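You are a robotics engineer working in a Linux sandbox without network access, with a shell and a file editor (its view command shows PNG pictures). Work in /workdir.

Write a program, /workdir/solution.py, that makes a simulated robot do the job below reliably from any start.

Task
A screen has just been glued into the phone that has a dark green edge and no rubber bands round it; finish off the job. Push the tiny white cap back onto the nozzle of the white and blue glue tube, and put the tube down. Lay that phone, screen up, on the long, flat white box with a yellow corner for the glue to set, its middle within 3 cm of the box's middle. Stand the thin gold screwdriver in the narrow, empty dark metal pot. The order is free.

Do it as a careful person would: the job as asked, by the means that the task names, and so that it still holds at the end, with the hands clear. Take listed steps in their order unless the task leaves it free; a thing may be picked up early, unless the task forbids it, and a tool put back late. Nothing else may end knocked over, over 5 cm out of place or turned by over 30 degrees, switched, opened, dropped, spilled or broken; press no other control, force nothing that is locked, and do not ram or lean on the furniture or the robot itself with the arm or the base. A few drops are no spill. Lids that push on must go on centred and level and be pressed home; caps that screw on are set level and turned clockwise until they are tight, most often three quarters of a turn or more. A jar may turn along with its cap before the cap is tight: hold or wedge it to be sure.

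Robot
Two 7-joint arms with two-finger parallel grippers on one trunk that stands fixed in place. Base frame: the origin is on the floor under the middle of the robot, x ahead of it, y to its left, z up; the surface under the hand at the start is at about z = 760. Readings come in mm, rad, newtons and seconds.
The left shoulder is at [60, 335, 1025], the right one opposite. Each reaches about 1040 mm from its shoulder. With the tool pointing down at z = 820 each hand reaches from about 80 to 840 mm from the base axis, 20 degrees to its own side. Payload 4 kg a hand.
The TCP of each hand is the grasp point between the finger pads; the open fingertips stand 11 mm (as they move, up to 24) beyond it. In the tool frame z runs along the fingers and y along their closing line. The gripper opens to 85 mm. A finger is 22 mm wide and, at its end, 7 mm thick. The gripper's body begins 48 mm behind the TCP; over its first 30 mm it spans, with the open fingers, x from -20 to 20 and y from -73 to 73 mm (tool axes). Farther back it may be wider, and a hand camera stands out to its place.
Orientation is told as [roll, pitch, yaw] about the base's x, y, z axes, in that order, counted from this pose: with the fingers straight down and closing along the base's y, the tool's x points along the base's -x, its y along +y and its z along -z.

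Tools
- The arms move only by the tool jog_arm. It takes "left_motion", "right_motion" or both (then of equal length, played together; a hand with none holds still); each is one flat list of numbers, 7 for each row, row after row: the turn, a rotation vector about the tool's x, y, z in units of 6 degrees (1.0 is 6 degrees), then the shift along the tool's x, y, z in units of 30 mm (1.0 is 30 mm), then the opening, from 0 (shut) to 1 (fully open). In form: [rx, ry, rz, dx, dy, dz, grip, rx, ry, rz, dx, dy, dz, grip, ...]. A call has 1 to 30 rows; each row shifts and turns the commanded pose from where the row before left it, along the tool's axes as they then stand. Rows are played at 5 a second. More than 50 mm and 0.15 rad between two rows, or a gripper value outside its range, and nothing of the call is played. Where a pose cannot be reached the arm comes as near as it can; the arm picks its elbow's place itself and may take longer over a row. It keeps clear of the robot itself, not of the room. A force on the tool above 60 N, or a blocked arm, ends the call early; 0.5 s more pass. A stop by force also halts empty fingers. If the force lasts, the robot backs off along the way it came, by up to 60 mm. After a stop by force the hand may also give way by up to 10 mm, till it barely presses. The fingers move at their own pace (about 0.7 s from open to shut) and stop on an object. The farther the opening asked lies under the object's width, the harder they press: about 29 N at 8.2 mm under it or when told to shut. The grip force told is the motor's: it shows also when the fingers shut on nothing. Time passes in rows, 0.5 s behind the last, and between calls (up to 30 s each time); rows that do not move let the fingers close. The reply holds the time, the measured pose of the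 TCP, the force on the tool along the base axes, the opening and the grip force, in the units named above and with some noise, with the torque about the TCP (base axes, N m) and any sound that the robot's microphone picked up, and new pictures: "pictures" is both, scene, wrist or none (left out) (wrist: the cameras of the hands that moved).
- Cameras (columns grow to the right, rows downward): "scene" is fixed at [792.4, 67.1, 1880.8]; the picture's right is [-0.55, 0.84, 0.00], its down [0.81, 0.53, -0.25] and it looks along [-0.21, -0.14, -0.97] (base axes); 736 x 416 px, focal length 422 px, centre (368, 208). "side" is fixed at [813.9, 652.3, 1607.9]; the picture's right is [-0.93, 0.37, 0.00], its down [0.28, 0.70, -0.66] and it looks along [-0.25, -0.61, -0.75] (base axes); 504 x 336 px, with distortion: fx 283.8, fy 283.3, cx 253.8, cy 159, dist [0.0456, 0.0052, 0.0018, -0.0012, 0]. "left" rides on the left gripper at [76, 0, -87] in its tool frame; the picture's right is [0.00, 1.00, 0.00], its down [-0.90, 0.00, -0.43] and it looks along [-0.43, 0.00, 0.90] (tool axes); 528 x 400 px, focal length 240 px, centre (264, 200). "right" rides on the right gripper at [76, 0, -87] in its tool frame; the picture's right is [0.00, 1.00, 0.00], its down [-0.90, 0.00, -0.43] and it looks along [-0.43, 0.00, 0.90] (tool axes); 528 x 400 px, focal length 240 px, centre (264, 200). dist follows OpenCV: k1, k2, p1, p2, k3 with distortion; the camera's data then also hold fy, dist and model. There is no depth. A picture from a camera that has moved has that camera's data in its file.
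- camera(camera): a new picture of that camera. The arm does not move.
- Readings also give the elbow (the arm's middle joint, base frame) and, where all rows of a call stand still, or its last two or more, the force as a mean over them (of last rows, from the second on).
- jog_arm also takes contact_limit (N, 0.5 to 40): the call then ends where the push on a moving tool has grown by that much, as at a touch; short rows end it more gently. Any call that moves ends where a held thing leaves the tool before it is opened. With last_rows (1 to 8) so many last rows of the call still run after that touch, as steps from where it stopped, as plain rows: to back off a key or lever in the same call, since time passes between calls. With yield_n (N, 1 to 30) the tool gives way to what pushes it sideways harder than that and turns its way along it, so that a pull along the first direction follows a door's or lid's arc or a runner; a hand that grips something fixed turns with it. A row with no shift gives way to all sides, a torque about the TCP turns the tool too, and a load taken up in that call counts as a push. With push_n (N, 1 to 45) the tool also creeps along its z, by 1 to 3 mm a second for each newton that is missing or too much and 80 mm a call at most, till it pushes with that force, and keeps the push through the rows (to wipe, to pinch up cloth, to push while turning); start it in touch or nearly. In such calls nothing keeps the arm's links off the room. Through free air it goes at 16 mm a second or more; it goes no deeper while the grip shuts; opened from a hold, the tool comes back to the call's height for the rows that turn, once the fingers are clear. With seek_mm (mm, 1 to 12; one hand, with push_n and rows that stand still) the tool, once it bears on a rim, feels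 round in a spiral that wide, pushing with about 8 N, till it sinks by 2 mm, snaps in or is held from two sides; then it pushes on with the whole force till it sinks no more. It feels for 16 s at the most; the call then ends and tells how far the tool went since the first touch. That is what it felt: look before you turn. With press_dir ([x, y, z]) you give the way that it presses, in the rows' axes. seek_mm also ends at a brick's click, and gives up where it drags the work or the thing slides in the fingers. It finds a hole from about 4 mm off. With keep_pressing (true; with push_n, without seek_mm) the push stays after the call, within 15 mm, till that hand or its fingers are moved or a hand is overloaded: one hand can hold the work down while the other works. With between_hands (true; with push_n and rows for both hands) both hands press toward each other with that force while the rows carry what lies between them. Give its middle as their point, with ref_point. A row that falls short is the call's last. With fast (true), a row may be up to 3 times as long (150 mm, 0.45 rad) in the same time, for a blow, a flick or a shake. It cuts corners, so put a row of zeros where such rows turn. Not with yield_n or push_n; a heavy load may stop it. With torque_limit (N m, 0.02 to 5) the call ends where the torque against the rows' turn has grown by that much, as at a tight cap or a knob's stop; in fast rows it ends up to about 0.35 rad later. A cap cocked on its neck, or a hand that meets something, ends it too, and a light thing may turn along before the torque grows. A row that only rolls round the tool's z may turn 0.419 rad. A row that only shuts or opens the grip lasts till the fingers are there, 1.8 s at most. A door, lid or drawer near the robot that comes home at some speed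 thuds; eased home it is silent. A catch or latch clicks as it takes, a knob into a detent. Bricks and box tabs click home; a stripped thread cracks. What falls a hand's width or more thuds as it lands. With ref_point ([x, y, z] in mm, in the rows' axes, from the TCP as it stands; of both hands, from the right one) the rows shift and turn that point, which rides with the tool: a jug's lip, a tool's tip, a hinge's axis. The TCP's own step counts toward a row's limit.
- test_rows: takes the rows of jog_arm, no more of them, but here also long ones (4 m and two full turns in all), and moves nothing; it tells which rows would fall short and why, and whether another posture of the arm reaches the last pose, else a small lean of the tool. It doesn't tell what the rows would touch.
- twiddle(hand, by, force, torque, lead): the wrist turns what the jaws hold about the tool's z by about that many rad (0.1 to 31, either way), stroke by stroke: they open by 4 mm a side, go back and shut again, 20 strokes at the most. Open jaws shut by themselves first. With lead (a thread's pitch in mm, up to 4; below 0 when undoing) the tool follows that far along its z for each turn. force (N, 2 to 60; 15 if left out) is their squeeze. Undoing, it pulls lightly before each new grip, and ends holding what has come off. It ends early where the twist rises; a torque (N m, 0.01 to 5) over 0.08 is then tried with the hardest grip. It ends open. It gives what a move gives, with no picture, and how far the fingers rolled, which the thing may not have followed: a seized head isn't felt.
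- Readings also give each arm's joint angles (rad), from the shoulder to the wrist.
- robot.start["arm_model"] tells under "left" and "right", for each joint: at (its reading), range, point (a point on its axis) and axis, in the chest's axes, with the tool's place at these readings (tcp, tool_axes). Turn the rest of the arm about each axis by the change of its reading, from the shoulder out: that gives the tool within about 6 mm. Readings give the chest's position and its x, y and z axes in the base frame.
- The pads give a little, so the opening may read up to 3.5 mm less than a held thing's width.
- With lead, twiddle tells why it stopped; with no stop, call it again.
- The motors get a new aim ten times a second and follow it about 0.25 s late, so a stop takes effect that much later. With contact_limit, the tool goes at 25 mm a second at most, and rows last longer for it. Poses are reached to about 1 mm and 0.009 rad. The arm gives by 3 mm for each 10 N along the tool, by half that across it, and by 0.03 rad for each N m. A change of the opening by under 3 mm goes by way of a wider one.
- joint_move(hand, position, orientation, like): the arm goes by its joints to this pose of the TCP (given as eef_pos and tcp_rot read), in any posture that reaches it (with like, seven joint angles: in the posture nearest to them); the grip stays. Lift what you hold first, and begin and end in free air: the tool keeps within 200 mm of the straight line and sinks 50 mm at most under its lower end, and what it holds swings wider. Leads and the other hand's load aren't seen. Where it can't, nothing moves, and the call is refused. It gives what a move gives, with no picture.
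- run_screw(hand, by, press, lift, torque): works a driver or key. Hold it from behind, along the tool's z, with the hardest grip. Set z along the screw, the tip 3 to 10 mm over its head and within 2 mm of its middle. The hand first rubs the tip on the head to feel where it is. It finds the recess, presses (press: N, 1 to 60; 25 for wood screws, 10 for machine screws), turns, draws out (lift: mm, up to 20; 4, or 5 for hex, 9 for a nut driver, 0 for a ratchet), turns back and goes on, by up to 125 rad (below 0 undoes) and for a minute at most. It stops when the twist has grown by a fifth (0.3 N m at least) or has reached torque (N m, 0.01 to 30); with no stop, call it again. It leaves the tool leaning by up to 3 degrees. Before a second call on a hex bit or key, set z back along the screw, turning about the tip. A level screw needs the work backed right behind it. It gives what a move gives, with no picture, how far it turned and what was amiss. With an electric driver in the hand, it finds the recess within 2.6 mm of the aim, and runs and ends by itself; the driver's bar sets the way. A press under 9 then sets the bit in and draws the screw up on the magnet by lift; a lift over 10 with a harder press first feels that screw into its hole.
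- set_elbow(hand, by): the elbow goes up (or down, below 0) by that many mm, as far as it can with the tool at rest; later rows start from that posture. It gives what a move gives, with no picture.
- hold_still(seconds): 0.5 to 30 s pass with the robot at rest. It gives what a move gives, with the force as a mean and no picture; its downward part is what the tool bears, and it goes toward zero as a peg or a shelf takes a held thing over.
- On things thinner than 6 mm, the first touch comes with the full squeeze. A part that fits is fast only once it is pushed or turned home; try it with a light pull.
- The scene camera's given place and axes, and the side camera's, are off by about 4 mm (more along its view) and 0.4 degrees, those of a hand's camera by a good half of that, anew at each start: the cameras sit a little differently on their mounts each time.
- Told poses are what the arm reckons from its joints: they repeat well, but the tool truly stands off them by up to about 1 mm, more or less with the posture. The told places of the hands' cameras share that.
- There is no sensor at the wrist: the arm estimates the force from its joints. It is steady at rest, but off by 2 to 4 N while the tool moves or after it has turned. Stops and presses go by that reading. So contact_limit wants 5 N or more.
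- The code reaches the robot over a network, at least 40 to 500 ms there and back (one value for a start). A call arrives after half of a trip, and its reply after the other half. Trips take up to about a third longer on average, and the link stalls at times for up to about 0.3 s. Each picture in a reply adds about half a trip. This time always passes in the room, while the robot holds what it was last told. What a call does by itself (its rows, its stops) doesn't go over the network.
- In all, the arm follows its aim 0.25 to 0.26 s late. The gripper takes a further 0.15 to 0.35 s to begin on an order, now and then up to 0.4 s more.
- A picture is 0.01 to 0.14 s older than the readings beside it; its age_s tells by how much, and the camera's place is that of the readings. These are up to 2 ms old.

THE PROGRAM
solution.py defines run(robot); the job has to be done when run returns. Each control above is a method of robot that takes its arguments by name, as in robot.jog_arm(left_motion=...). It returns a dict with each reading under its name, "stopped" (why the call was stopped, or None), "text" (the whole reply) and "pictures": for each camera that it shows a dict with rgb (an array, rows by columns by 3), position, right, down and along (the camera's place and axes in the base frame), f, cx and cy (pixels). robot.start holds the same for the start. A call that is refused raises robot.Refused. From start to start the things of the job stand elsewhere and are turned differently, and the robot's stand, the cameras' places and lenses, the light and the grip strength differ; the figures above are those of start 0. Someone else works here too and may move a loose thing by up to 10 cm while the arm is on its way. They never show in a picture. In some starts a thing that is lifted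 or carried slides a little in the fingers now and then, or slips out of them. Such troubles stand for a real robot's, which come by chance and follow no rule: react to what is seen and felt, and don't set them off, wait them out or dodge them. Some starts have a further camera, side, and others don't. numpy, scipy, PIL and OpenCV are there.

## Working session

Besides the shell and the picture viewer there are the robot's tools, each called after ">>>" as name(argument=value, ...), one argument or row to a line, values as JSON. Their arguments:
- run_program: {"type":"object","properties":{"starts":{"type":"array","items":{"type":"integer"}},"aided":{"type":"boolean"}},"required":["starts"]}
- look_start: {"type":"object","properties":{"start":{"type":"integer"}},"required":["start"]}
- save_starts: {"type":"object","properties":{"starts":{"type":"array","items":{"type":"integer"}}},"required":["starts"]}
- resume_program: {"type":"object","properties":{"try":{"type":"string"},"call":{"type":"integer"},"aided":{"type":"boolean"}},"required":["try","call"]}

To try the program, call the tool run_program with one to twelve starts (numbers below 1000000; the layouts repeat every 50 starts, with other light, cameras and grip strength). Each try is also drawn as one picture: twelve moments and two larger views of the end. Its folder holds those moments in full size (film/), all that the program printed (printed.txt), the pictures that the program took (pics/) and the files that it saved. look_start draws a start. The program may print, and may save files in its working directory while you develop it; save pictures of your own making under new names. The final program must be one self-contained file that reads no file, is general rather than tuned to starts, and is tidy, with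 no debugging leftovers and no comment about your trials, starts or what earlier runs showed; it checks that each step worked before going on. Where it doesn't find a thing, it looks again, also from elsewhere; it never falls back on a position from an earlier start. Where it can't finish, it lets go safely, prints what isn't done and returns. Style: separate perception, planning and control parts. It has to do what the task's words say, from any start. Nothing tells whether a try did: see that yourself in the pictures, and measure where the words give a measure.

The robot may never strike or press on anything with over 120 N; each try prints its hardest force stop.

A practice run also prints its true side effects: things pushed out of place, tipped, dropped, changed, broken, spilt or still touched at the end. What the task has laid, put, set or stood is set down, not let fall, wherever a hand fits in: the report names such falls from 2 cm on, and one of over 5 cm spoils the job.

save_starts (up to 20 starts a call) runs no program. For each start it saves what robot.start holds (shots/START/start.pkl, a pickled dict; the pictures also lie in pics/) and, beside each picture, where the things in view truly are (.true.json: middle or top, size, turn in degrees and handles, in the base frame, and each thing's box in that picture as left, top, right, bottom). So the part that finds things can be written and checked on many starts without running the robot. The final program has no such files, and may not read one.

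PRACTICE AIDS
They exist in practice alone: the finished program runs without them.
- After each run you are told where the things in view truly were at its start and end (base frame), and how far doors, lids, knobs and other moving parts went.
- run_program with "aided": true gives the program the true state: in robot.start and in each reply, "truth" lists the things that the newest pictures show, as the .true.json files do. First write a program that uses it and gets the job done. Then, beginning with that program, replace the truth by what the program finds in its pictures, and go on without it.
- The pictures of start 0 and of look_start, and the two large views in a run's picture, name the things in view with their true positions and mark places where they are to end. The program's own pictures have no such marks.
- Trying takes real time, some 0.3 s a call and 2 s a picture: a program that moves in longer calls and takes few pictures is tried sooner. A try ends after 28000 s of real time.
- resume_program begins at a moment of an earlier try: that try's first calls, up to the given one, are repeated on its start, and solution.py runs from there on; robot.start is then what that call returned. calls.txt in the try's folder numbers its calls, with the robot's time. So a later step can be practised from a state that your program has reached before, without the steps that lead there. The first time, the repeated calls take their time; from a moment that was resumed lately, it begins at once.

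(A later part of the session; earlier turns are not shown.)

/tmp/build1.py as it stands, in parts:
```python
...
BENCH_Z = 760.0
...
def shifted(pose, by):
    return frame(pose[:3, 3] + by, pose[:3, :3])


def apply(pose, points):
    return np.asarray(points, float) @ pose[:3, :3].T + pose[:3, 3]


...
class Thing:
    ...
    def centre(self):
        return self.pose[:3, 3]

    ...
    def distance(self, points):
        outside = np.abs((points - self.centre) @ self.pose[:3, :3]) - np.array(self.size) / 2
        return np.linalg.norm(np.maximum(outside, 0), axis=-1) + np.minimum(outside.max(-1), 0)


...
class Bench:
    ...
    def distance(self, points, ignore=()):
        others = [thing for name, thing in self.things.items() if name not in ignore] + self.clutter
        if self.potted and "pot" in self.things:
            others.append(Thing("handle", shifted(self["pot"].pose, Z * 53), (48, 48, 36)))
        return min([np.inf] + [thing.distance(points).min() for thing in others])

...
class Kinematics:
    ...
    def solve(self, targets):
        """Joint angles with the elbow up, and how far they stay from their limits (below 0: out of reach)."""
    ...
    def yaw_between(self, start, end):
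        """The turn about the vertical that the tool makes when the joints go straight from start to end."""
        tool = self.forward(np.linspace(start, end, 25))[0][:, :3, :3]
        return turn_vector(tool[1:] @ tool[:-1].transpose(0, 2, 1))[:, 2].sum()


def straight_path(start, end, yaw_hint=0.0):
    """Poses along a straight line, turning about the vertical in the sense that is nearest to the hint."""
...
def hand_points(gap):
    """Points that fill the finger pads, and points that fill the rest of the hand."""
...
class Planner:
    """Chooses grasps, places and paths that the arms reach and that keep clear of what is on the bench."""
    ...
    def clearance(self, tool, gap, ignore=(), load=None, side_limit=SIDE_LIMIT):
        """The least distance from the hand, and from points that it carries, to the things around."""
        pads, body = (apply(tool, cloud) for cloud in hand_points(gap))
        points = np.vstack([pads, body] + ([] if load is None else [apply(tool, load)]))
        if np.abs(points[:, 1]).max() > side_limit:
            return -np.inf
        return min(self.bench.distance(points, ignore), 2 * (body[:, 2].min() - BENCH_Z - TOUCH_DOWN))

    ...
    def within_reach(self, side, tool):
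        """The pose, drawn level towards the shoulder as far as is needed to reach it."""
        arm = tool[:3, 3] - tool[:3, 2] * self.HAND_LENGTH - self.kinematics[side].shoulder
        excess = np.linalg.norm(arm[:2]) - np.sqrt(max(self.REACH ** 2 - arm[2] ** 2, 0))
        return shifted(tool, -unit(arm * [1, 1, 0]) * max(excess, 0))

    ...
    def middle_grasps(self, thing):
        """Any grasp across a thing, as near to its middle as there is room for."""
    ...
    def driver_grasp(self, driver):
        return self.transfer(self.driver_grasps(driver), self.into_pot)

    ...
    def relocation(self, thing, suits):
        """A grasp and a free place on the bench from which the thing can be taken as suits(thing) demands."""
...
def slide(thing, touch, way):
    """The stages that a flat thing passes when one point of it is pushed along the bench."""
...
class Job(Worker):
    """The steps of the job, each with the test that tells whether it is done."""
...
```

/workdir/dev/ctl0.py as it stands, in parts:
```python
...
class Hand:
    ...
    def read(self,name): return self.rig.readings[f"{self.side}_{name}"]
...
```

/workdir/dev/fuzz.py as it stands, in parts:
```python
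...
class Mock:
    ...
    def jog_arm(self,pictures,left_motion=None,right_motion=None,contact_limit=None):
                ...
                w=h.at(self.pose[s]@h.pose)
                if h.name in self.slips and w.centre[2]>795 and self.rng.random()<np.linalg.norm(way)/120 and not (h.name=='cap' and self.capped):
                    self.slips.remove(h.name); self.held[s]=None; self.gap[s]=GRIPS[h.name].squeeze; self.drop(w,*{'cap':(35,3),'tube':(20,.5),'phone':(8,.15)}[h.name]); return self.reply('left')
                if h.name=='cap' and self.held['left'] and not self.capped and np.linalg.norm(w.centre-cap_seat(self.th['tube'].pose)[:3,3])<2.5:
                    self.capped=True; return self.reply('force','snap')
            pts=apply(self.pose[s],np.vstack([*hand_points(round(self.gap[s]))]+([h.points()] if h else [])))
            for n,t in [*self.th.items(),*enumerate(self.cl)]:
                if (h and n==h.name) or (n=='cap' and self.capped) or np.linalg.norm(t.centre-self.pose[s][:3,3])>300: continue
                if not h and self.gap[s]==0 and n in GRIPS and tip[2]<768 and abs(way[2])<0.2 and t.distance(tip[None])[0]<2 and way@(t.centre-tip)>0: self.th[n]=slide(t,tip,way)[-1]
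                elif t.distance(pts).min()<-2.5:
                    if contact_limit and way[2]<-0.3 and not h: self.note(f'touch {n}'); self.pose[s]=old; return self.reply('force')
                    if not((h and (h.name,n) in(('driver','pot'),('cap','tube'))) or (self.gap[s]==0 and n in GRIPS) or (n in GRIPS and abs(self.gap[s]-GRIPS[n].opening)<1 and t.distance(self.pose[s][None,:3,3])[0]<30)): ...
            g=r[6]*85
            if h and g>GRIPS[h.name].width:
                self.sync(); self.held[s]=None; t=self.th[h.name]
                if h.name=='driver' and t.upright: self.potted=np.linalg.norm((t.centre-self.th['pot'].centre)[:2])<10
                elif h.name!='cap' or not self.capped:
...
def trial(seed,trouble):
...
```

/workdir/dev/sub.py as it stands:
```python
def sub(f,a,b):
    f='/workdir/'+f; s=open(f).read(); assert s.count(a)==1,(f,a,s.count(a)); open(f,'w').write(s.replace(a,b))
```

```bash
cd /workdir && cat src/10_view.py src/11_shapes.py
```

```text
# ======================================================================================================
# Perception
# ======================================================================================================

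def ramp(values, low, high):
    return np.clip((values - low) / (high - low), 0, 1)


def colour_cues(image):
    """How much each pixel looks like each kind of surface, from 0 to 1, judged against the bench's wood."""
    red, green, blue = np.moveaxis(image, 2, 0)
    # Where the red channel is at its limit, pale yellow is overexposed wood.
    burnt = ramp(red, 242, 252) * ramp(blue / (green + 1), 0.35, 0.45)
    red = red + burnt * np.maximum(2 * green - blue - red, 0)
    warmth, saturation = (red - green) / (red + 12), (red - blue) / (red + 12)
    hue = (green - blue) / np.maximum(red - blue, 10)
    orange = (warmth > 0.18) & (warmth < 0.55) & (saturation > 0.4) & (red > 70)
    wood_level, wood_hue = (np.percentile(red[orange], 65), np.median(hue[orange])) if orange.any() else (200, 0.48)
    brightness = image.max(2) / wood_level
    dark = 1 - ramp(brightness, 0.3, 0.5)
    cool = 1 - ramp(warmth, 0.08, 0.2)
    gold = ramp(hue - wood_hue, 0.05, 0.17) * ramp(saturation, 0.25, 0.45) * ramp(brightness, 0.2, 0.4)
    wood = (1 - dark) * (1 - cool) * (1 - gold)
    # Thin metal shows by how its colour differs from that of the wood right around it.
    ground = cv2.blur(image * wood[..., None], (41, 41)) / (cv2.blur(wood, (41, 41))[..., None] + 1e-3)
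    redder, greener, bluer = np.moveaxis(np.log((image + 15) / (ground + 15)), 2, 0)
    steel = ramp(bluer - greener, 0.06, 0.22)
    return {"dark": dark, "dim": 1 - ramp(brightness, 0.42, 0.62), "wood": wood, "gold": gold,
            "green": ramp((green - np.maximum(red, 0.85 * blue)) / (green + 12), -0.01, 0.12),
            "pale": np.maximum(cool, steel) * ramp(brightness, 0.35, 0.6),
            "metal": ramp(greener - redder, 0.02, 0.08), "brass": ramp(greener - bluer, 0.04, 0.18), "steel": steel}


class View:
    """A picture with its camera. A hand's own fingers are masked in the pictures of its camera."""

    def __init__(self, picture, tool=None, gap=None, mount_error=np.zeros(3)):
        self.tool, self.gap = tool, gap
        self.position = np.array(picture["position"]) + (0 if tool is None else tool[:3, :3] @ mount_error)
        self.axes = np.array([picture[name] for name in ("right", "down", "along")])
        self.focal = np.array([picture["f"], picture.get("fy", picture["f"])])
        self.centre = np.array([picture["cx"], picture["cy"]]) - 0.5
        self.distortion = picture.get("dist")
        self.image = cv2.GaussianBlur(np.asarray(picture["rgb"], np.float32), (0, 0), 0.6)
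        self.cues = colour_cues(self.image)
        self.open = np.ones(self.image.shape[:2], np.float32)
        if tool is not None:
            for part in hand_parts(gap)[:7]:
                cv2.fillConvexPoly(self.open, self.silhouette(apply(tool, part)), 0)

    def silhouette(self, part):
        return np.int32(cv2.convexHull(self.project(part)).round())

    def without(self, things, rims=()):
        """The same view with these things masked, and with the rims of some others."""
        view = copy.copy(self)
        view.open = self.open.copy()
        for thing, filled_in in [(thing, True) for thing in things] + [(thing, False) for thing in rims]:
            for part in shape_of(thing):
                if ((part - self.position) @ self.axes[2]).min() > 5:
                    cv2.polylines(view.open, [self.silhouette(part)], True, 0, 4 if filled_in else 5)
                    if filled_in:
                        cv2.fillConvexPoly(view.open, self.silhouette(part), 0)
        return view

    def project(self, points):
        """The pixels of points, one row for each."""
        local = (np.reshape(points, (-1, 3)) - self.position) @ self.axes.T
        x, y = (local[:, :2] / np.maximum(local[:, 2:], 1)).T
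        if self.distortion is not None:
            k1, k2, p1, p2, k3 = self.distortion
            r2 = np.minimum(x * x + y * y, 2)
            radial = 1 + r2 * (k1 + r2 * (k2 + r2 * k3))
            x, y = (x * radial + 2 * p1 * x * y + p2 * (r2 + 2 * x * x),
                    y * radial + 2 * p2 * x * y + p1 * (r2 + 2 * y * y))
        return np.float32(np.clip(np.column_stack([x, y]) * self.focal + self.centre, -1e4, 1e4))

    def outline(self, parts, hidden_by=()):
        """Points on the outline of convex parts as seen from here, with their outward normals in the picture.

        The parts merge with each other and with those that they are hidden by, unless that is None.
        """
        hulls = []
        for part in (*parts, *(hidden_by or ())):
            pixels = self.project(part)
            order = cv2.convexHull(pixels, returnPoints=False)[:, 0]
            hulls.append((np.reshape(part, (-1, 3))[order], pixels[order]))
        points, normals = [], []
        for k, (corners, pixels) in enumerate(hulls[:len(parts)]):
            steps = np.roll(pixels, -1, 0) - pixels
            lengths = np.linalg.norm(steps, axis=1) + 1e-6
            stations = np.arange(0.5, lengths.sum(), max(1.5, lengths.sum() / 120))
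            side = np.searchsorted(np.cumsum(lengths), stations).clip(0, len(steps) - 1)
            share = 1 - (np.cumsum(lengths)[side] - stations) / lengths[side]
            found = corners[side] + (np.roll(corners, -1, 0) - corners)[side] * share[:, None]
            others = [other for j, (_, other) in enumerate(hulls) if j != k and hidden_by is not None]
            free = np.array([all(cv2.pointPolygonTest(other, pixel.tolist(), True) < -1 for other in others)
                             for pixel in self.project(found)], bool)
            points.append(found[free])
            normals.append((steps[:, ::-1] * [1, -1] / lengths[:, None])[side][free])
        return np.vstack(points), np.vstack(normals)

    def edge_strength(self, pixels, normals, offsets):
        """How much it looks like the edge of a thing at each offset along each normal, from 0 to 1."""
        def along(image, shift):
            return sample(image, pixels[:, None] + normals[:, None] * (offsets + shift)[:, None])

        inner, outer = along(self.image, -1), along(self.image, 1)
        contrast = np.linalg.norm(outer - inner, axis=2) / (np.linalg.norm(outer + inner, axis=2) / 2 + 60)
        wood, dark = (along(self.cues[cue], 2) - along(self.cues[cue], -2) for cue in ("wood", "dark"))
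        return contrast / (contrast + 0.3) * (0.4 + 0.6 * np.maximum(wood, -dark).clip(0))


def sample(image, pixels, outside=cv2.BORDER_REPLICATE):
    return cv2.remap(image, np.float32(pixels), None, cv2.INTER_LINEAR, borderMode=outside)


def fit_outline(parts, pose, views, twists, stiffness=0.01, hidden_by=()):
    """The pose at which the outline of the parts lies best on edges in the views, and how well it does, from 0 to 1.

    Each twist is a way in which the pose may be off, as far as it may: a shift and a turn about the pose's origin.
    """
    twists, total, quality = np.array(twists, float), np.zeros(len(twists)), 0.0
    grid = np.array(list(itertools.product(np.linspace(-1, 1, 11 if len(twists) < 4 else 7), repeat=len(twists))))
    for scale in (1.0, 0.5, 0.25, 0.1):
        scores, count = np.zeros(len(grid)), 10
        for view in views:
            points, normals = view.outline([apply(pose, part) for part in parts], hidden_by)
            pixels = view.project(points)
            if len(points):
                around = pixels[:, None] + normals[:, None] * np.array([[-2], [2]])
                keep = sample(view.open, around, cv2.BORDER_CONSTANT).min(1) > 0.9
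                points, normals, pixels = points[keep], normals[keep], pixels[keep]
            if not len(points):
                continue
            motions = [twist[:3] + np.cross(twist[3:], points - pose[:3, 3]) for twist in twists * scale]
            rates = np.array([((view.project(points + motion / 10) - pixels) * normals).sum(1) * 10 for motion in motions])
            reach = int(np.abs(rates).sum(0).max() * 4) + 12
            strength = view.edge_strength(pixels, normals, np.arange(-reach, reach + 1) / 4)
            strength = ndimage.gaussian_filter1d(strength, 1 + np.abs(rates).mean() / 2, axis=1)
            scores += strength[np.arange(len(points)), np.rint(grid @ rates * 4).astype(int) + reach].sum(1)
            count += len(points)
        best = np.argmax(scores / count - stiffness * ((total + grid * scale) ** 2).sum(1))
        step, quality = grid[best] * scale @ twists, scores[best] / count
        total += grid[best] * scale
        pose = frame(pose[:3, 3] + step[:3], Rotation.from_rotvec(step[3:]).as_matrix() @ pose[:3, :3])
    return pose, quality


def twists(shifts=(), turns=()):
    return [[*shift, 0, 0, 0] for shift in shifts] + [[0, 0, 0, *axis] for axis in turns]


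def mount_error(shots):
    """How far a hand's camera sits from its told place, in the tool frame, as shown by where its open fingers appear.

    Each shot is a picture with the pose of the tool.
    """
    views = [View({**picture, "position": apply(np.linalg.inv(tool), picture["position"]),
                   **{name: picture[name] @ tool[:3, :3] for name in ("right", "down", "along")}})
             for picture, tool in shots]
    pad = np.array([(x * width, y, z) for width, z in ((9.4, 10.3), (11.3, -27.2)) for x in (-1, 1) for y in (42.5, 50.3)])
    pose, _ = fit_outline([pad, pad * [1, -1, 1]], np.eye(4), views, twists(8 * np.eye(3)),
                          hidden_by=hand_parts(FULL_GAP)[2:6])
    return -pose[:3, 3]


def lathe(*stations):
    """A convex part, from its cross-sections along x: (x, radius) or (x, half width, half height)."""
    angles = np.linspace(0, 2 * np.pi, 20, endpoint=False)
    return np.array([(x, radii[0] * np.cos(a), radii[-1] * np.sin(a)) for x, *radii in stations for a in angles])


def slab(size, rounding):
    """A flat convex part with rounded corners."""
    angles = (np.arange(24) + 0.5) * np.pi / 12
    around = np.column_stack([np.cos(angles), np.sin(angles)])
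    rim = np.sign(around) * (np.array(size[:2]) / 2 - rounding) + around * rounding
    return np.array([(*corner, z * size[2] / 2) for corner in rim for z in (-1, 1)])


SHAPES = {
    "tube": [lathe((-51, 21.8, 0.8), (36, 14.5, 12), (42, 5)), lathe((42, 4.5), (51, 4.5)), lathe((51, 0.7), (63, 0.7))],
    "cap": [lathe((9, 5.5), (2, 5), (-7.6, 2.1))],
    "driver": [lathe((-50, 2), (-48, 3.6), (12, 3.6), (20, 2)), lathe((20, 1.3), (50, 1.3))],
    "phone": [slab((*SIZES["phone"][:2], 2), 9)],
    "box": [slab(SIZES["box"], 0.5)],
    "pot": [lathe((-35, 16), (35, 16))[:, ::-1]],
}
# How far the outline of each thing is slid along and across it, and turned, when it is fitted to pictures.
LEEWAYS = {"tube": (8, 8, 0.13), "cap": (4, 4, 0.45), "driver": (2, 5, 0.08),
           "phone": (12, 12, 0.12), "box": (12, 12, 0.1), "pot": (5, 5, 0)}


def shape_of(thing):
    return [apply(thing.pose, part) for part in SHAPES[thing.name]] if thing.name in SHAPES else [thing.corners()]


def area(xs, ys):
    return np.array(list(itertools.product(xs, ys)), float)


def filled(length, width):
    return area(*(np.linspace(-extent / 2, extent / 2, 2 + extent // 3) for extent in (length, width)))


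def around(*corners):
    """Points along the polygon with these corners and their mirror images across the x axis."""
    loop = np.array([*corners, *[(x, -y) for x, y in corners[::-1]], corners[0]], float)
    return np.vstack([np.linspace(a, b, 2 + int(np.linalg.norm(b - a) / 3)) for a, b in zip(loop, loop[1:])])


def rings(*radii):
    return np.array([radius * heading(angle)[:2] for radius in radii for angle in np.arange(16) * np.pi / 8])


TUBE_BODY = np.array([(x, share * (16 - x / 16)) for x in range(-47, 37, 4) for share in (-0.9, -0.45, 0, 0.45, 0.9)])
# What tells each thing: (cue, whether it is there, at which height, at which points seen from above).
# Half of the first mark has to be in sight.
MARKS = {
    "box": [("wood", False, 18, filled(180, 87)), ("pale", True, 18, around((-91, 43), (91, 43))),
            ("wood", True, 9, around((-107, 60), (107, 60)))],
    "phone": [("wood", False, 8, filled(150, 66)), ("dark", True, 8, around((-73, 32), (73, 32))),
              ("dark", False, 4, around((-87, 45), (87, 45)))],
    "phone's edge": [("green", True, 7, around((-78, 36.5), (78, 36.5))), ("dark", True, 8, filled(150, 66)),
                     ("green", False, 4, around((-89, 47), (89, 47)))],
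    "tube": [("pale", True, 11, TUBE_BODY), ("pale", False, 8, around((-57, 28), (36, 22), (52, 10)))],
    "pot": [("dim", True, 3, rings(5, 11)), ("dim", True, 35, rings(5, 11)), ("wood", False, 70, rings(7, 13)),
            ("dark", False, 0, rings(25))],
    "driver": [("brass", True, 4, area(range(-46, 16), (-3, 3))), ("brass", False, 4, area(range(24, 50), (-3, 3))),
               ("metal", True, 4, area(range(-48, 49), [0])), ("metal", False, 4, around((-57, 8), (57, 8))),
               ("steel", True, 4, area(range(23, 48), [0])),
               ("steel", False, 4, around((-57, 4), (18, 4), (22, 7), (57, 7)))],
    "cap": [("pale", True, 5, rings(0.5, 2.5)), ("pale", False, 4, rings(14))],
}
```

```bash
cd /workdir && cat src/12_eyes.py
```

```text
class Chart:
    """The colour cues of several views, laid onto level planes over a part of the bench. Rows run along x."""

    STEP = 2.0

    def __init__(self, views, low, high, near_edge=None):
        self.views, self.layers = views, {}
        self.places = np.stack(np.meshgrid(*[np.arange(a, b, self.STEP) for a, b in zip(low, high)], indexing="ij"), -1)
        self.inset = np.full(self.places.shape[:2], np.inf)
        if near_edge:
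            self.inset = Bench.DEPTH / 2 - np.abs(self.places[..., 0] - near_edge - Bench.DEPTH / 2)
        self.on_wood = self.inset > 2

    def readings(self, cue, height):
        """What each view shows of a cue, and how much that counts: 1 for the nearest, 0 beyond the wood."""
        points = np.dstack([self.places, np.full(self.on_wood.shape, BENCH_Z + height)])
        values, nearness, seen = [], [], []
        for view in self.views:
            pixels = view.project(points).reshape(self.places.shape)
            values.append(sample(view.cues[cue], pixels))
            nearness.append(np.linalg.norm(points - view.position, axis=2) ** -3)
            seen.append(sample(view.open, pixels, cv2.BORDER_CONSTANT) * self.on_wood)
        return np.array(values), nearness / np.max(nearness, 0) * seen

    def layer(self, cue, height):
        """The mean of a cue over the views, weighted by how well it is known, and that weight."""
        if (cue, height) not in self.layers:
            values, weights = self.readings(cue, height)
            total = np.maximum(weights.sum(0), 0.9)
            self.layers[cue, height] = np.float32([(values * weights).sum(0), weights.sum(0)] / total)
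        return self.layers[cue, height]

    def match(self, name, yaw, base):
        """How well a thing's marks agree with the views at each place, from 0 to 1."""
        shares, least_seen = [], 0.9 if name == "cap" else 0.55
        for cue, present, height, points in MARKS[name]:
            cells = np.rint(points @ turn(Z, yaw)[:2, :2].T / self.STEP).astype(int)
            half = np.abs(cells).max(0)
            kernel = np.zeros(2 * half + 1, np.float32)
            np.add.at(kernel, tuple((cells + half).T), 1 / len(cells))
            value, known = self.layer(cue, base + height)
            agreeing, seen = (cv2.filter2D(image, -1, kernel, borderType=cv2.BORDER_CONSTANT)
                              for image in (value if present else known - value, known))
            shares.append((agreeing + 0.02) / (seen + 0.04) if shares else agreeing / np.maximum(seen, least_seen))
        return np.prod(np.maximum(shares, 0), 0) ** (2 / len(shares))

    def candidates(self, name, yaws, bases, bias):
        """The places, apart from each other, where a thing's marks agree best, as (place, yaw, agreement)."""
        scores = np.max([[self.match(name, yaw, base) for yaw in yaws] for base in bases], 0)
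        best = (scores.max(0) + bias) * (self.on_wood & (self.inset > (14 if name == "pot" else 6)))
        while True:
            row, column = np.unravel_index(best.argmax(), best.shape)
            yield self.places[row, column], yaws[scores[:, row, column].argmax()], best[row, column]
            best[np.linalg.norm(self.places - self.places[row, column], axis=2) < SIZES[name][0] / 4 + 12] = 0

    def patches(self, spread):
        """The patches where the wood is covered in all views, as glare does not do, each with its box.

        A spread over 1 bridges small gaps.
        """
        wood, weights = self.readings("wood", 5)
        counted = weights > 0.2
        covered = ((ndimage.minimum_filter(wood, (1, spread, spread)) < 0.5) | ~counted).all(0) & counted.any(0)
        labels, count = ndimage.label(covered & ndimage.binary_erosion(self.on_wood, iterations=4))
        for label in range(1, count + 1):
            centre, extents, angle = cv2.minAreaRect(np.float32(self.places[labels == label]))
            height = 12 if min(extents) < 50 else 30
            yield labels == label, Thing("clutter", frame([*centre, BENCH_Z + height / 2], turn(Z, np.radians(angle))),
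                                         (extents[0] + 5, extents[1] + 5, height))

    def larger_than(self, size):
        """The places that are covered by something clearly larger than this."""
        cells = [cells for cells, box in self.patches(3) if max(box.size) > size[0] + 27 or min(box.size[:2]) > size[1] + 24]
        return ndimage.binary_dilation(np.any([*cells, np.zeros_like(self.on_wood)], 0))


def settled(thing, support, margin):
    """A thing that rests on the bench, raised and tilted as far as it overlaps a support that is grown by a margin."""
    points = filled(*((2, 2) if thing.name == "cap" else thing.size[:2])) @ turn(Z, thing.yaw)[:2, :2].T
    over = support.distance(np.insert(points + thing.centre[:2], 2, support.centre[2], 1)) < margin
    if not over.any():
        return thing
    heights = over * (support.corners()[:, 2].max() - BENCH_Z)
    rise, *slope = optimize.linprog([1, 0, 0], -np.insert(points, 0, 1, 1), -heights, bounds=(None, None)).x
    tilt = axes_from([-slope[0], -slope[1], 1], X)
    return thing.at(frame(thing.centre + Z * rise, tilt @ thing.pose[:3, :3]))


def refined(thing, views):
    """The thing, slid and turned a little so that its outline fits the views, and how well it then does."""
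    along, across, swing = LEEWAYS[thing.name]
    ahead = heading(thing.yaw)
    ways = twists([ahead * along, np.cross(Z, ahead) * across], [Z * swing] if swing and not thing.upright else [])
    pose, quality = fit_outline(SHAPES[thing.name], thing.pose, views, ways)
    return thing.at(pose), quality


def partly_hidden(thing, views):
    """The refined thing, which may lie well off along its length since one of its ends was not seen."""
    fits = [refined(thing.at(shifted(thing.pose, thing.axis * by)), views) for by in (0, -20, 20)]
    return max(fits, key=lambda fit: fit[1])[0]


def resting_fits(flat, support, views):
    """Yields the refined thing as it would lie on the bench, and as it would lie on or against a support."""
    fit = refined(flat, views)
    if not (support and settled(fit[0], support, -2.5).raised):
        yield fit
    if support and (raised := settled(flat, support, 5)).raised:
        for margin in (2, 0.5):
            raised = refined(raised, views)[0]
            raised = settled(flat.resting(raised.centre, raised.yaw), support, margin)
        yield refined(raised, views)


def postures(name, place, yaw):
    """The ways in which a thing may rest on the bench where its marks were found."""
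    if name == "cap":
        return [Thing.standing(name, place)] + [Thing.lying(name, place, k * np.pi / 4) for k in range(8)]
    reversed_too = [Thing.lying(name, place - 10 * heading(yaw)[:2], yaw + np.pi)] if name == "tube" else []
    return [Thing.lying(name, place, yaw)] + reversed_too


def phone_beyond(views, far_edge):
    """The phone if its middle lies on the dark glass beyond the wood, where only its green edge shows; else None."""
    chart = Chart(views, (far_edge - 200, -500), (far_edge + 220, 560))
    yaws = np.radians(np.arange(0, 180, 2.5))
    scores = np.array([chart.match("phone's edge", yaw, 0) for yaw in yaws])
    best, *cell = np.unravel_index(scores.argmax(), scores.shape)
    phone = Thing.lying("phone", chart.places[tuple(cell)], yaws[best])
    NOTE("beyond", phone, scores.max())
    return phone if scores.max() > 0.25 and phone.centre[0] > far_edge - 6 else None


def cue_at(views, cue, points, benefit=0.0):
    """The mean of a cue over those of the points that are in sight, in which nearer views count for more.

    As a benefit of the doubt, so many further points may be taken to show it.
    """
    total, seen = benefit, benefit + 1e-6
    for view in views:
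        pixels = view.project(points)[None]
        nearness = (150 / np.linalg.norm(points - view.position, axis=1)) ** 3
        weights = sample(view.open, pixels, cv2.BORDER_CONSTANT) * nearness
        total, seen = total + (weights * sample(view.cues[cue], pixels)).sum(), seen + weights.sum()
    return total / seen


def cap_is_on(tube, views, expected):
    """Whether the nozzle ends in something pale that is wider than its needle."""
    def pale(aside):
        return cue_at(views, "pale", apply(tube.pose, np.insert(area(range(55, 62), (-aside, aside)), 2, 0, 1)))

    NOTE("on", tube, pale(3.5), pale(11))
    return pale(3.5) - pale(11) > (0.36 if expected else 0.46)


def driver_is_in(pot, views):
    """Whether a handle, as warm in colour as gold or wood, leans out of the pot in some direction."""
    foot = pot.centre - Z * pot.size[2] / 2
    handles = [foot + Z * POT_FLOOR + np.outer(range(76, 98), unit(Z + heading(yaw) * slope)) - heading(yaw) * back
               for yaw in np.radians(range(0, 360, 15)) for slope, back in ((0.05, 0), (0.15, 0), (0.25, 6), (0.33, 12))]
    NOTE("in", pot, max(cue_at(views, "gold", handle) + cue_at(views, "wood", handle) for handle in handles), 0)
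    return max(cue_at(views, "gold", handle) + cue_at(views, "wood", handle) for handle in handles) > 0.4


class Eyes:
    """Finds the things in pictures and keeps the Bench up to date with what a survey shows."""

    # The yaws, in degrees, at which each thing is looked for.
    YAWS = {"box": range(0, 180, 5), "phone": range(0, 180, 5), "tube": range(0, 360, 8), "pot": [0],
            "driver": range(0, 360, 4), "cap": [0]}
    # The least agreement of its marks, and the least quality of its outline, at which a thing counts as seen.
    LEAST = {"box": (0.45, 0.2), "phone": (0.45, 0.2), "tube": (0.45, 0.2), "pot": (0.45, 0.15),
             "driver": (0.48, 0.1), "cap": (0.65, 0.17)}
    # What each thing may have come to lie on.
    SUPPORTS = {"phone": "box", "tube": "phone", "driver": "phone", "cap": "phone"}

    def __init__(self, bench):
        self.bench = bench
        self.mount_errors = {}
        self.misses = []

    def view(self, side, picture, tool, gap=FULL_GAP):
        return View(picture, tool, gap, self.mount_errors[side])

    def find_near_edge(self, views):
        chart = Chart(views, (350, -300), (1100, 300))
        wood, known = chart.layer("wood", 0)
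        profile = (2 * wood - known).sum(1) / np.maximum(known.sum(1), 50)
        band = np.ones(15)
        template = np.concatenate([-band, band, np.full(int(Bench.DEPTH / 2) - 2 * len(band), 0.2), band, -band])
        self.bench.near_edge = chart.places[np.correlate(profile, template).argmax() + len(band), 0, 0] - 1

    def search(self, name, chart, support):
        """The thing where it fits best, or None. The place where it was last seen has the benefit of a doubt."""
        best, most, before = None, 0.0, self.bench.things.get(name)
        bases = [0, support.size[2]] if support and name == "phone" else [0]
        aside = -np.interp(np.abs(chart.places[..., 1]), [350, 550, 620], [0, 0.12, 0.6])
        candidates = chart.candidates(name, np.radians(self.YAWS[name]), bases, aside)
        for place, yaw, agreement in itertools.islice(candidates, 6 if name == "cap" else 3):
            for flat in postures(name, place, yaw) if agreement > self.LEAST[name][0] else ():
                for thing, quality in resting_fits(flat, support, chart.views):
                    NOTE(name, thing, agreement, quality)
                    familiar = before and np.linalg.norm(place - before.centre[:2]) < 12
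                    score = agreement ** 3 * quality * (0.6 if self.was_missed(thing) else 1.5 if familiar else 1)
                    if quality > self.LEAST[name][1] and score > most:
                        best, most = thing, score
        return best

    def chart(self, views, things, support=None):
        """The chart of the bench with these things masked, and only the rim of the one that is a support."""
        known, edge = [thing for thing in things.values() if thing is not support], self.bench.near_edge
        if self.bench.capped and "tube" in things:
            known.append(Thing("cap", cap_seat(things["tube"].pose), SIZES["cap"]))
        return Chart([view.without(known, [support] if support else []) for view in views],
                     (edge - 50, -670), (edge + Bench.DEPTH + 50, 670), edge)

    def find(self, name, views, things):
        """A thing, beside or on those that have been found before it, or None."""
        support, far_edge = things.get(self.SUPPORTS.get(name)), self.bench.near_edge + Bench.DEPTH
        chart = self.chart(views, things, support)
        if name in ("driver", "cap"):
            chart.on_wood &= ~self.chart(views, things).larger_than(SIZES[name])
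        thing = self.search(name, chart, support)
        if name == "phone" and not (thing and (thing.raised or thing.centre[0] < far_edge - 15)):
            return phone_beyond(chart.views, far_edge) or thing
        return thing

    def survey(self, shots):
        """Finds everything anew. The shots of each side are pictures, with the poses of the wide open hand."""
        for side in shots.keys() - self.mount_errors.keys():
            self.mount_errors[side] = mount_error(shots[side])
        views = [self.view(side, *shot) for side in shots for shot in shots[side]]
        self.find_near_edge(views)
        bench, things = self.bench, {}
        for name in self.YAWS:
            if {"cap": bench.capped, "driver": bench.potted}.get(name) or not (thing := self.find(name, views, things)):
                continue
            if name == "phone" and "box" in things and things["box"].distance(thing.points()).min() < 15:
                things["box"] = partly_hidden(things["box"], [view.without([thing]) for view in views])
                thing = self.find(name, views, things) or thing
            if name == "tube":
                bench.capped = cap_is_on(thing, views, bench.capped)
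            things[name] = thing
        bench.things = things
        bench.clutter = [box for _, box in self.chart(views, things).patches(1) if max(box.size) > 28 and min(box.size) > 10]

    def was_missed(self, thing):
        """Whether a close look has once failed to find the thing at this place."""
        return any(miss.name == thing.name and np.linalg.norm(miss.centre - thing.centre) < 15 for miss in self.misses)

    def is_gone(self, thing):
        """Whether to believe a close look that does not show the thing.

        A survey that has found it there again after such a doubt has the last word.
        """
        first_doubt = not self.was_missed(thing)
        self.misses.append(thing)
        return first_doubt

    def find_again(self, thing, view):
        """The thing as it now lies if a close look shows it about where it was, else None."""
        reach, middle = thing.size[0] / 2, thing.centre[:2]
        chart = Chart([view], middle - 2 * reach - 20, middle + 2 * reach + 20, self.bench.near_edge)
        away = np.linalg.norm(chart.places - middle, axis=2)
        base = thing.centre[2] - thing.resting(middle, 0).centre[2]
        bias = np.where(away < reach, -0.002 * away - 0.12 * (away > 12), -1)
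        place, _, agreement = next(chart.candidates(thing.name, thing.yaw + np.radians([0, -4, 4]), [base], bias))
        if np.linalg.norm(place - middle) > 12 or agreement < self.LEAST[thing.name][0]:
            NOTE(thing.name, thing, agreement, 0, np.linalg.norm(place - middle))
            return None if self.is_gone(thing) else thing
        guesses = {1.15: [thing, thing.at(shifted(thing.pose, [*place - middle, 0]))]}
        if thing.name == "cap":
            guesses[1.0] = [other.at(shifted(other.pose, Z * base)) for other in postures("cap", place, 0)]
        fits = [(quality * trust, found) for trust in guesses
                for found, quality in (refined(guess, [view]) for guess in guesses[trust])]
        quality, found = max(fits, key=lambda fit: fit[0])
        NOTE(thing.name, found, agreement, quality, np.linalg.norm(place - middle), fits)
        return found

    def is_still_there(self, thing, view):
        """Whether the pot or the box, of which little is in sight, shows where it was."""
        cue, _, height, points = MARKS[thing.name][1]
        points = np.insert(points, 2, height - thing.size[2] / 2, 1)
        if thing.name == "pot":
            points = np.vstack([points + Z * up for up in (0, 12, 24, 32)])
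        NOTE(thing.name, thing, cue_at([view], cue, apply(thing.pose, points), 4), refined(thing, [view])[1], 0)
        return cue_at([view], cue, apply(thing.pose, points), benefit=4) > 0.55 or not self.is_gone(thing)


def find_held(thing, tool, views):
    """A held thing as it now sits in the fingers, which keep it centred while it may slide and turn between them."""
    x, y, z = tool[:3, :3].T
    pivot = frame(apply(tool, [0, 0, 15]), thing.pose[:3, :3])
    offset = np.linalg.inv(pivot) @ thing.pose
    if thing.name == "cap":
        # A cone is squeezed out along its axis.
        ways = twists([8 * thing.axis, 2 * y], [0.05 * y])
    else:
        ways = twists([5 * x, 5 * z, 2 * y], [0.1 * y] + [0.08 * z] * (thing.name == "tube"))
    pose, quality = fit_outline([apply(offset, part) for part in SHAPES[thing.name]], pivot, views, ways)
    NOTE(thing.name, thing.at(pose @ offset), quality)
    if quality < (0.16 if thing.name == "cap" else 0.11):
        return thing
    return thing.at(shifted(pose, y * (y @ (pivot - pose)[:3, 3])) @ offset)


def sight_nozzle(tube, view):
    """The tube, shifted across the line of sight to where the camera of the hand with the cap shows its nozzle."""
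    across = axes_from(tube.front - view.position, view.axes[0])[:, :2].T
    parts = [*SHAPES["tube"], lathe((50.9, 4.5), (51, 4.5))]
    pose, quality = fit_outline(parts, tube.pose, [view], twists(5 * across), hidden_by=None)
    NOTE("nozzle", tube, quality, *across @ (pose - tube.pose)[:3, 3])
    return tube.at(pose) if quality > 0.15 else tube
```

```bash
cd /workdir && cat > /tmp/f24.py <<'E'
import sys; sys.argv=['x']
exec(open('/workdir/dev/fuzz.py').read().split("if __name__")[0])
for seed in (24,93):
    m=Mock(seed,''); job=Job(m); b=job.bench; b.near_edge=m.edge
    b.things={n:t for n,t in m.th.items() if n!='cap'}; b.clutter=list(m.cl); b.capped=True
    print(m.edge,{n:(t.centre.round(),round(np.degrees(t.yaw))) for n,t in m.th.items()},[c.centre for c in m.cl])
    p=job.planner; d=b['driver']
    print('grasp',p.driver_grasp(d),'mid',len(p.middle_grasps(d)),'reloc',p.relocation(d,p.driver_grasp))
    push=p.push(d,p.middle_grasps)
    print(push.side,push.start.round(2),push.way.round(1),push.outcome.centre.round(),np.degrees(push.outcome.yaw))
    print('tip',apply(push.start,[-11,0,24]))
E
python3 /tmp/f24.py
```

```text
569 {'tube': (array([ 700., -161.,  768.]), 180), 'cap': (array([ 680., -250.,  769.]), 0), 'phone': (array([705.,  60., 764.]), -90), 'box': (array([738., 275., 769.]), 25), 'driver': (array([ 793., -235.,  764.]), 87), 'pot': (array([ 825., -527.,  795.]), 109)} [array([ 670., -380.,  766.]), array([ 700., -600.,  766.])]
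grasp None mid 0 reloc None
right [[ 9.6000e-01 -5.0000e-02  2.6000e-01  8.1365e+02]
 [-5.0000e-02 -1.0000e+00 -1.0000e-02 -2.7100e+02]
 [ 2.6000e-01  0.0000e+00 -9.7000e-01  7.8793e+02]
 [ 0.0000e+00  0.0000e+00  0.0000e+00  1.0000e+00]] [-37.    1.7   0. ] [ 780. -234.  764.] 68.64055016291317
tip [ 809.24414795 -270.78994439  761.90340742]
619 {'tube': (array([750., -61., 768.]), 180), 'cap': (array([ 730., -150.,  769.]), 0), 'phone': (array([786., 122., 764.]), -90), 'box': (array([774., 409., 769.]), -160), 'driver': (array([867.,   8., 764.]), 95), 'pot': (array([647., -29., 795.]), 180)} [array([ 720., -280.,  766.]), array([ 750., -500.,  766.])]
grasp None mid 0 reloc None
left [[ 8.1000e-01 -1.7000e-01  5.7000e-01  8.8135e+02]
 [-1.4000e-01 -9.9000e-01 -1.0000e-01  4.6020e+01]
 [ 5.7000e-01  0.0000e+00 -8.2000e-01  7.8789e+02]
 [ 0.0000e+00  0.0000e+00  0.0000e+00  1.0000e+00]] [-36.9  -3.3   0. ] [854.   7. 764.] 113.76897795255766
tip [886.03533682  45.20503842 761.9180848 ]
```

```bash
cd /workdir && python3 - <<'E'
exec(open('dev/sub.py').read())
sub('dev/fuzz.py',"""abs(way[2])<0.2 and t.distance(tip[None])[0]<2 and way@(t.centre-tip)>0: self.th[n]=slide(t,tip,way)[-1]""",
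"""abs(way[2])<0.2 and np.linalg.norm(way)>0.1 and t.distance(np.linspace(tip-way,tip,9)).min()<1:
                    for p in np.linspace(tip-way,tip,9)[1:]:
                        for _ in range(3):
                            if self.th[n].distance(p[None])[0]<0.5: self.th[n]=slide(self.th[n],p,way/8)[-1]""")
E
cat > /tmp/f2.py <<'E'
import sys; seeds=eval(sys.argv[1]); sys.argv=['x']
exec(open('/workdir/dev/fuzz.py').read().split("if __name__")[0])
orig=Planner.route
def route(self, side, start, joints, end, gap, load=None, ignore=()):
    r=orig(self,side,start,joints,end,gap,load,ignore)
    fr=sys._getframe(1).f_code.co_name
    if r is None and fr=='travel':
        print('NOWAY',sys._getframe(2).f_code.co_name,side,start[:3,3].round(),start[:3,2].round(2),'->',end[:3,3].round(),end[:3,2].round(2),'first',round(self.clearance(start,gap,ignore,load,680),1),'last',round(self.clearance(end,gap,ignore,load,680),1))
        k=self.kinematics[side]; hint=k.yaw_between(joints,k.solve(end)[0][0]); cloud=np.vstack([*hand_points(gap)]+([] if load is None else [load])); level=straight_path(start,end,hint)
        floor=BENCH_Z+(25 if load is not None else 115)
        for lift in (0,40,80,160):
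            lows=np.array([apply(p,cloud)[:,2].min() for p in level])
            path=[self.within_reach(side,shifted(p,Z*max(0,floor+lift-l))) for p,l in zip(level,lows)]
            print('  ',lift,[round(float(min(self.clearance(p,gap,ignore,load,680),99))) if self.clearance(p,gap,ignore,load,680)>-1e9 else 'W' for p in path],file=sys.stderr)
        print('NOWAY',sys._getframe(2).f_code.co_name,side,start[:3,3].round(),start[:3,2].round(2),'->',end[:3,3].round(),end[:3,2].round(2),'first',round(self.clearance(start,gap,ignore,load,680),1),'last',round(self.clearance(end,gap,ignore,load,680),1),file=sys.stderr)
    return r
Planner.route=route
for s in seeds: trial(s,'')
E
timeout 560 python3 /tmp/f2.py "[24,93,88,2]" 2>&1 | grep -v "^NOWAY.*xx" | cut -c1-330
```

```text
   0 [6, 15, 31, 56, 82, 99, 99, 99, 99, 99, 99, 99, 99, 99, 99, 99, 99]
   40 [1, 15, 28, 47, 71, 97, 99, 99, 99, 99, 99, 99, 99, 99, 99, 99, 99]
   80 [-13, 1, 14, 36, 62, 88, 99, 99, 99, 99, 99, 99, 99, 99, 99, 99, 99]
   160 [-27, -24, -5, 20, 46, 74, 99, 99, 99, 99, 99, 99, 99, 99, 99, 99, 99]
NOWAY park right [631. -35. 829.] [ 0.97 -0.   -0.26] -> [ 440. -430. 1000.] [ 0.2   0.   -0.98] first 26.7 last 284.0
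   0 [6, 15, 31, 56, 82, 99, 99, 99, 99, 99, 99, 99, 99, 99, 99, 99, 99]
   40 [1, 15, 28, 47, 71, 97, 99, 99, 99, 99, 99, 99, 99, 99, 99, 99, 99]
   80 [-13, 1, 14, 36, 62, 88, 99, 99, 99, 99, 99, 99, 99, 99, 99, 99, 99]
   160 [-27, -24, -5, 20, 46, 74, 99, 99, 99, 99, 99, 99, 99, 99, 99, 99, 99]
NOWAY park right [631. -35. 829.] [ 0.97 -0.   -0.26] -> [ 440. -430. 1000.] [ 0.2   0.   -0.98] first 26.7 last 284.0
   0 [1, 13, 33, 58, 84, 99, 99, 99, 99, 99, 99, 99, 99, 99, 99, 99, 99]
   40 [9, 22, 35, 53, 77, 99, 99, 99, 99, 99, 99, 99, 99, 99, 99, 99, 99]
   80 [-6, 8, 21, 41, 66, 92, 99, 99, 99, 99, 99, 99, 99, 99, 99, 99, 99]
   160 [-29, -21, -2, 24, 50, 77, 99, 99, 99, 99, 99, 99, 99, 99, 99, 99, 99]
NOWAY park right [631. -35. 849.] [ 0.97 -0.   -0.26] -> [ 440. -430. 1000.] [ 0.2   0.   -0.98] first 26.7 last 284.0
24 ok 8s t c push-d d p ['ht [631. -35. 829.] [ 0.97 -0.   -0.26] -> [ 440. -430. 1000.] [ 0.2   0.   -0.98] first 26.7 last 284.0x2', 'the right hand has no clear way.x1', 'ht [631. -35. 849.] [ 0.97 -0.   -0.26] -> [ 440. -430. 1000.] [ 0.2   0.   -0.98] first 26.7 last 284.0x1']  
93 ok 7s t c push-d d d push-p p   
   0 [6, 15, 31, 56, 82, 99, 99, 99, 99, 99, 99, 99, 99, 99, 99, 99, 99]
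   40 [1, 15, 28, 47, 71, 97, 99, 99, 99, 99, 99, 99, 99, 99, 99, 99, 99]
   80 [-13, 1, 14, 36, 62, 88, 99, 99, 99, 99, 99, 99, 99, 99, 99, 99, 99]
   160 [-27, -24, -5, 20, 46, 74, 99, 99, 99, 99, 99, 99, 99, 99, 99, 99, 99]
NOWAY park right [631. -35. 829.] [ 0.97 -0.   -0.26] -> [ 440. -430. 1000.] [ 0.2   0.   -0.98] first 26.7 last 196.6
   0 [6, 15, 31, 56, 82, 99, 99, 99, 99, 99, 99, 99, 99, 99, 99, 99, 99]
   40 [1, 15, 28, 47, 71, 97, 99, 99, 99, 99, 99, 99, 99, 99, 99, 99, 99]
   80 [-13, 1, 14, 36, 62, 88, 99, 99, 99, 99, 99, 99, 99, 99, 99, 99, 99]
   160 [-27, -24, -5, 20, 46, 74, 99, 99, 99, 99, 99, 99, 99, 99, 99, 99, 99]
NOWAY park right [631. -35. 829.] [ 0.97 -0.   -0.26] -> [ 440. -430. 1000.] [ 0.2   0.   -0.98] first 26.7 last 196.6
   0 [1, 13, 33, 58, 84, 99, 99, 99, 99, 99, 99, 99, 99, 99, 99, 99, 99]
   40 [9, 22, 35, 53, 77, 99, 99, 99, 99, 99, 99, 99, 99, 99, 99, 99, 99]
   80 [-6, 8, 21, 41, 66, 92, 99, 99, 99, 99, 99, 99, 99, 99, 99, 99, 99]
   160 [-29, -21, -2, 24, 50, 77, 99, 99, 99, 99, 99, 99, 99, 99, 99, 99, 99]
NOWAY park right [631. -35. 849.] [ 0.97 -0.   -0.26] -> [ 440. -430. 1000.] [ 0.2   0.   -0.98] first 26.7 last 196.6
88 ok 6s t c d p ['ht [631. -35. 829.] [ 0.97 -0.   -0.26] -> [ 440. -430. 1000.] [ 0.2   0.   -0.98] first 26.7 last 196.6x2', 'the right hand has no clear way.x1', 'ht [631. -35. 849.] [ 0.97 -0.   -0.26] -> [ 440. -430. 1000.] [ 0.2   0.   -0.98] first 26.7 last 196.6x1'] ['unreachable right [ 572. -308.  959.]'] 
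   0 [35, 45, 59, 64, 63, 60, 51, 40, 37, 34, 34, 31, 18]
   40 [61, 63, 68, 64, 63, 60, 51, 40, 37, 34, 34, 31, 18]
   80 [99, 94, 84, 75, 68, 62, 58, 41, 37, 34, 34, 31, 18]
   160 [99, 99, 99, 99, 97, 88, 81, 72, 60, 48, 38, 30, 24]
NOWAY cap_tube right [ 725. -249.  822.] [ 0.25 -0.07 -0.97] -> [698. -95. 943.] [ 0.77  0.22 -0.59] first 34.7 last 17.8
   0 [35, 45, 59, 64, 63, 60, 51, 40, 37, 34, 34, 31, 18]
   40 [61, 63, 68, 64, 63, 60, 51, 40, 37, 34, 34, 31, 18]
   80 [99, 94, 84, 75, 68, 62, 58, 41, 37, 34, 34, 31, 18]
   160 [99, 99, 99, 99, 97, 88, 81, 72, 60, 48, 38, 30, 24]
NOWAY cap_tube right [ 725. -249.  822.] [ 0.25 -0.07 -0.97] -> [698. -95. 943.] [ 0.77  0.22 -0.59] first 34.7 last 17.8
   0 [35, 45, 59, 64, 63, 60, 51, 40, 37, 34, 34, 31, 18]
   40 [61, 63, 68, 64, 63, 60, 51, 40, 37, 34, 34, 31, 18]
   80 [99, 94, 84, 75, 68, 62, 58, 41, 37, 34, 34, 31, 18]
   160 [99, 99, 99, 99, 97, 88, 81, 72, 60, 48, 38, 30, 24]
NOWAY cap_tube right [ 725. -249.  822.] [ 0.25 -0.07 -0.97] -> [698. -95. 943.] [ 0.77  0.22 -0.59] first 34.7 last 17.8
2 ok 104s t c t c t c d d p t c [' right [ 725. -249.  822.] [ 0.25 -0.07 -0.97] -> [698. -95. 943.] [ 0.77  0.22 -0.59] first 34.7 last 17.8x3', 'the right hand has no clear way.x3']  
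```

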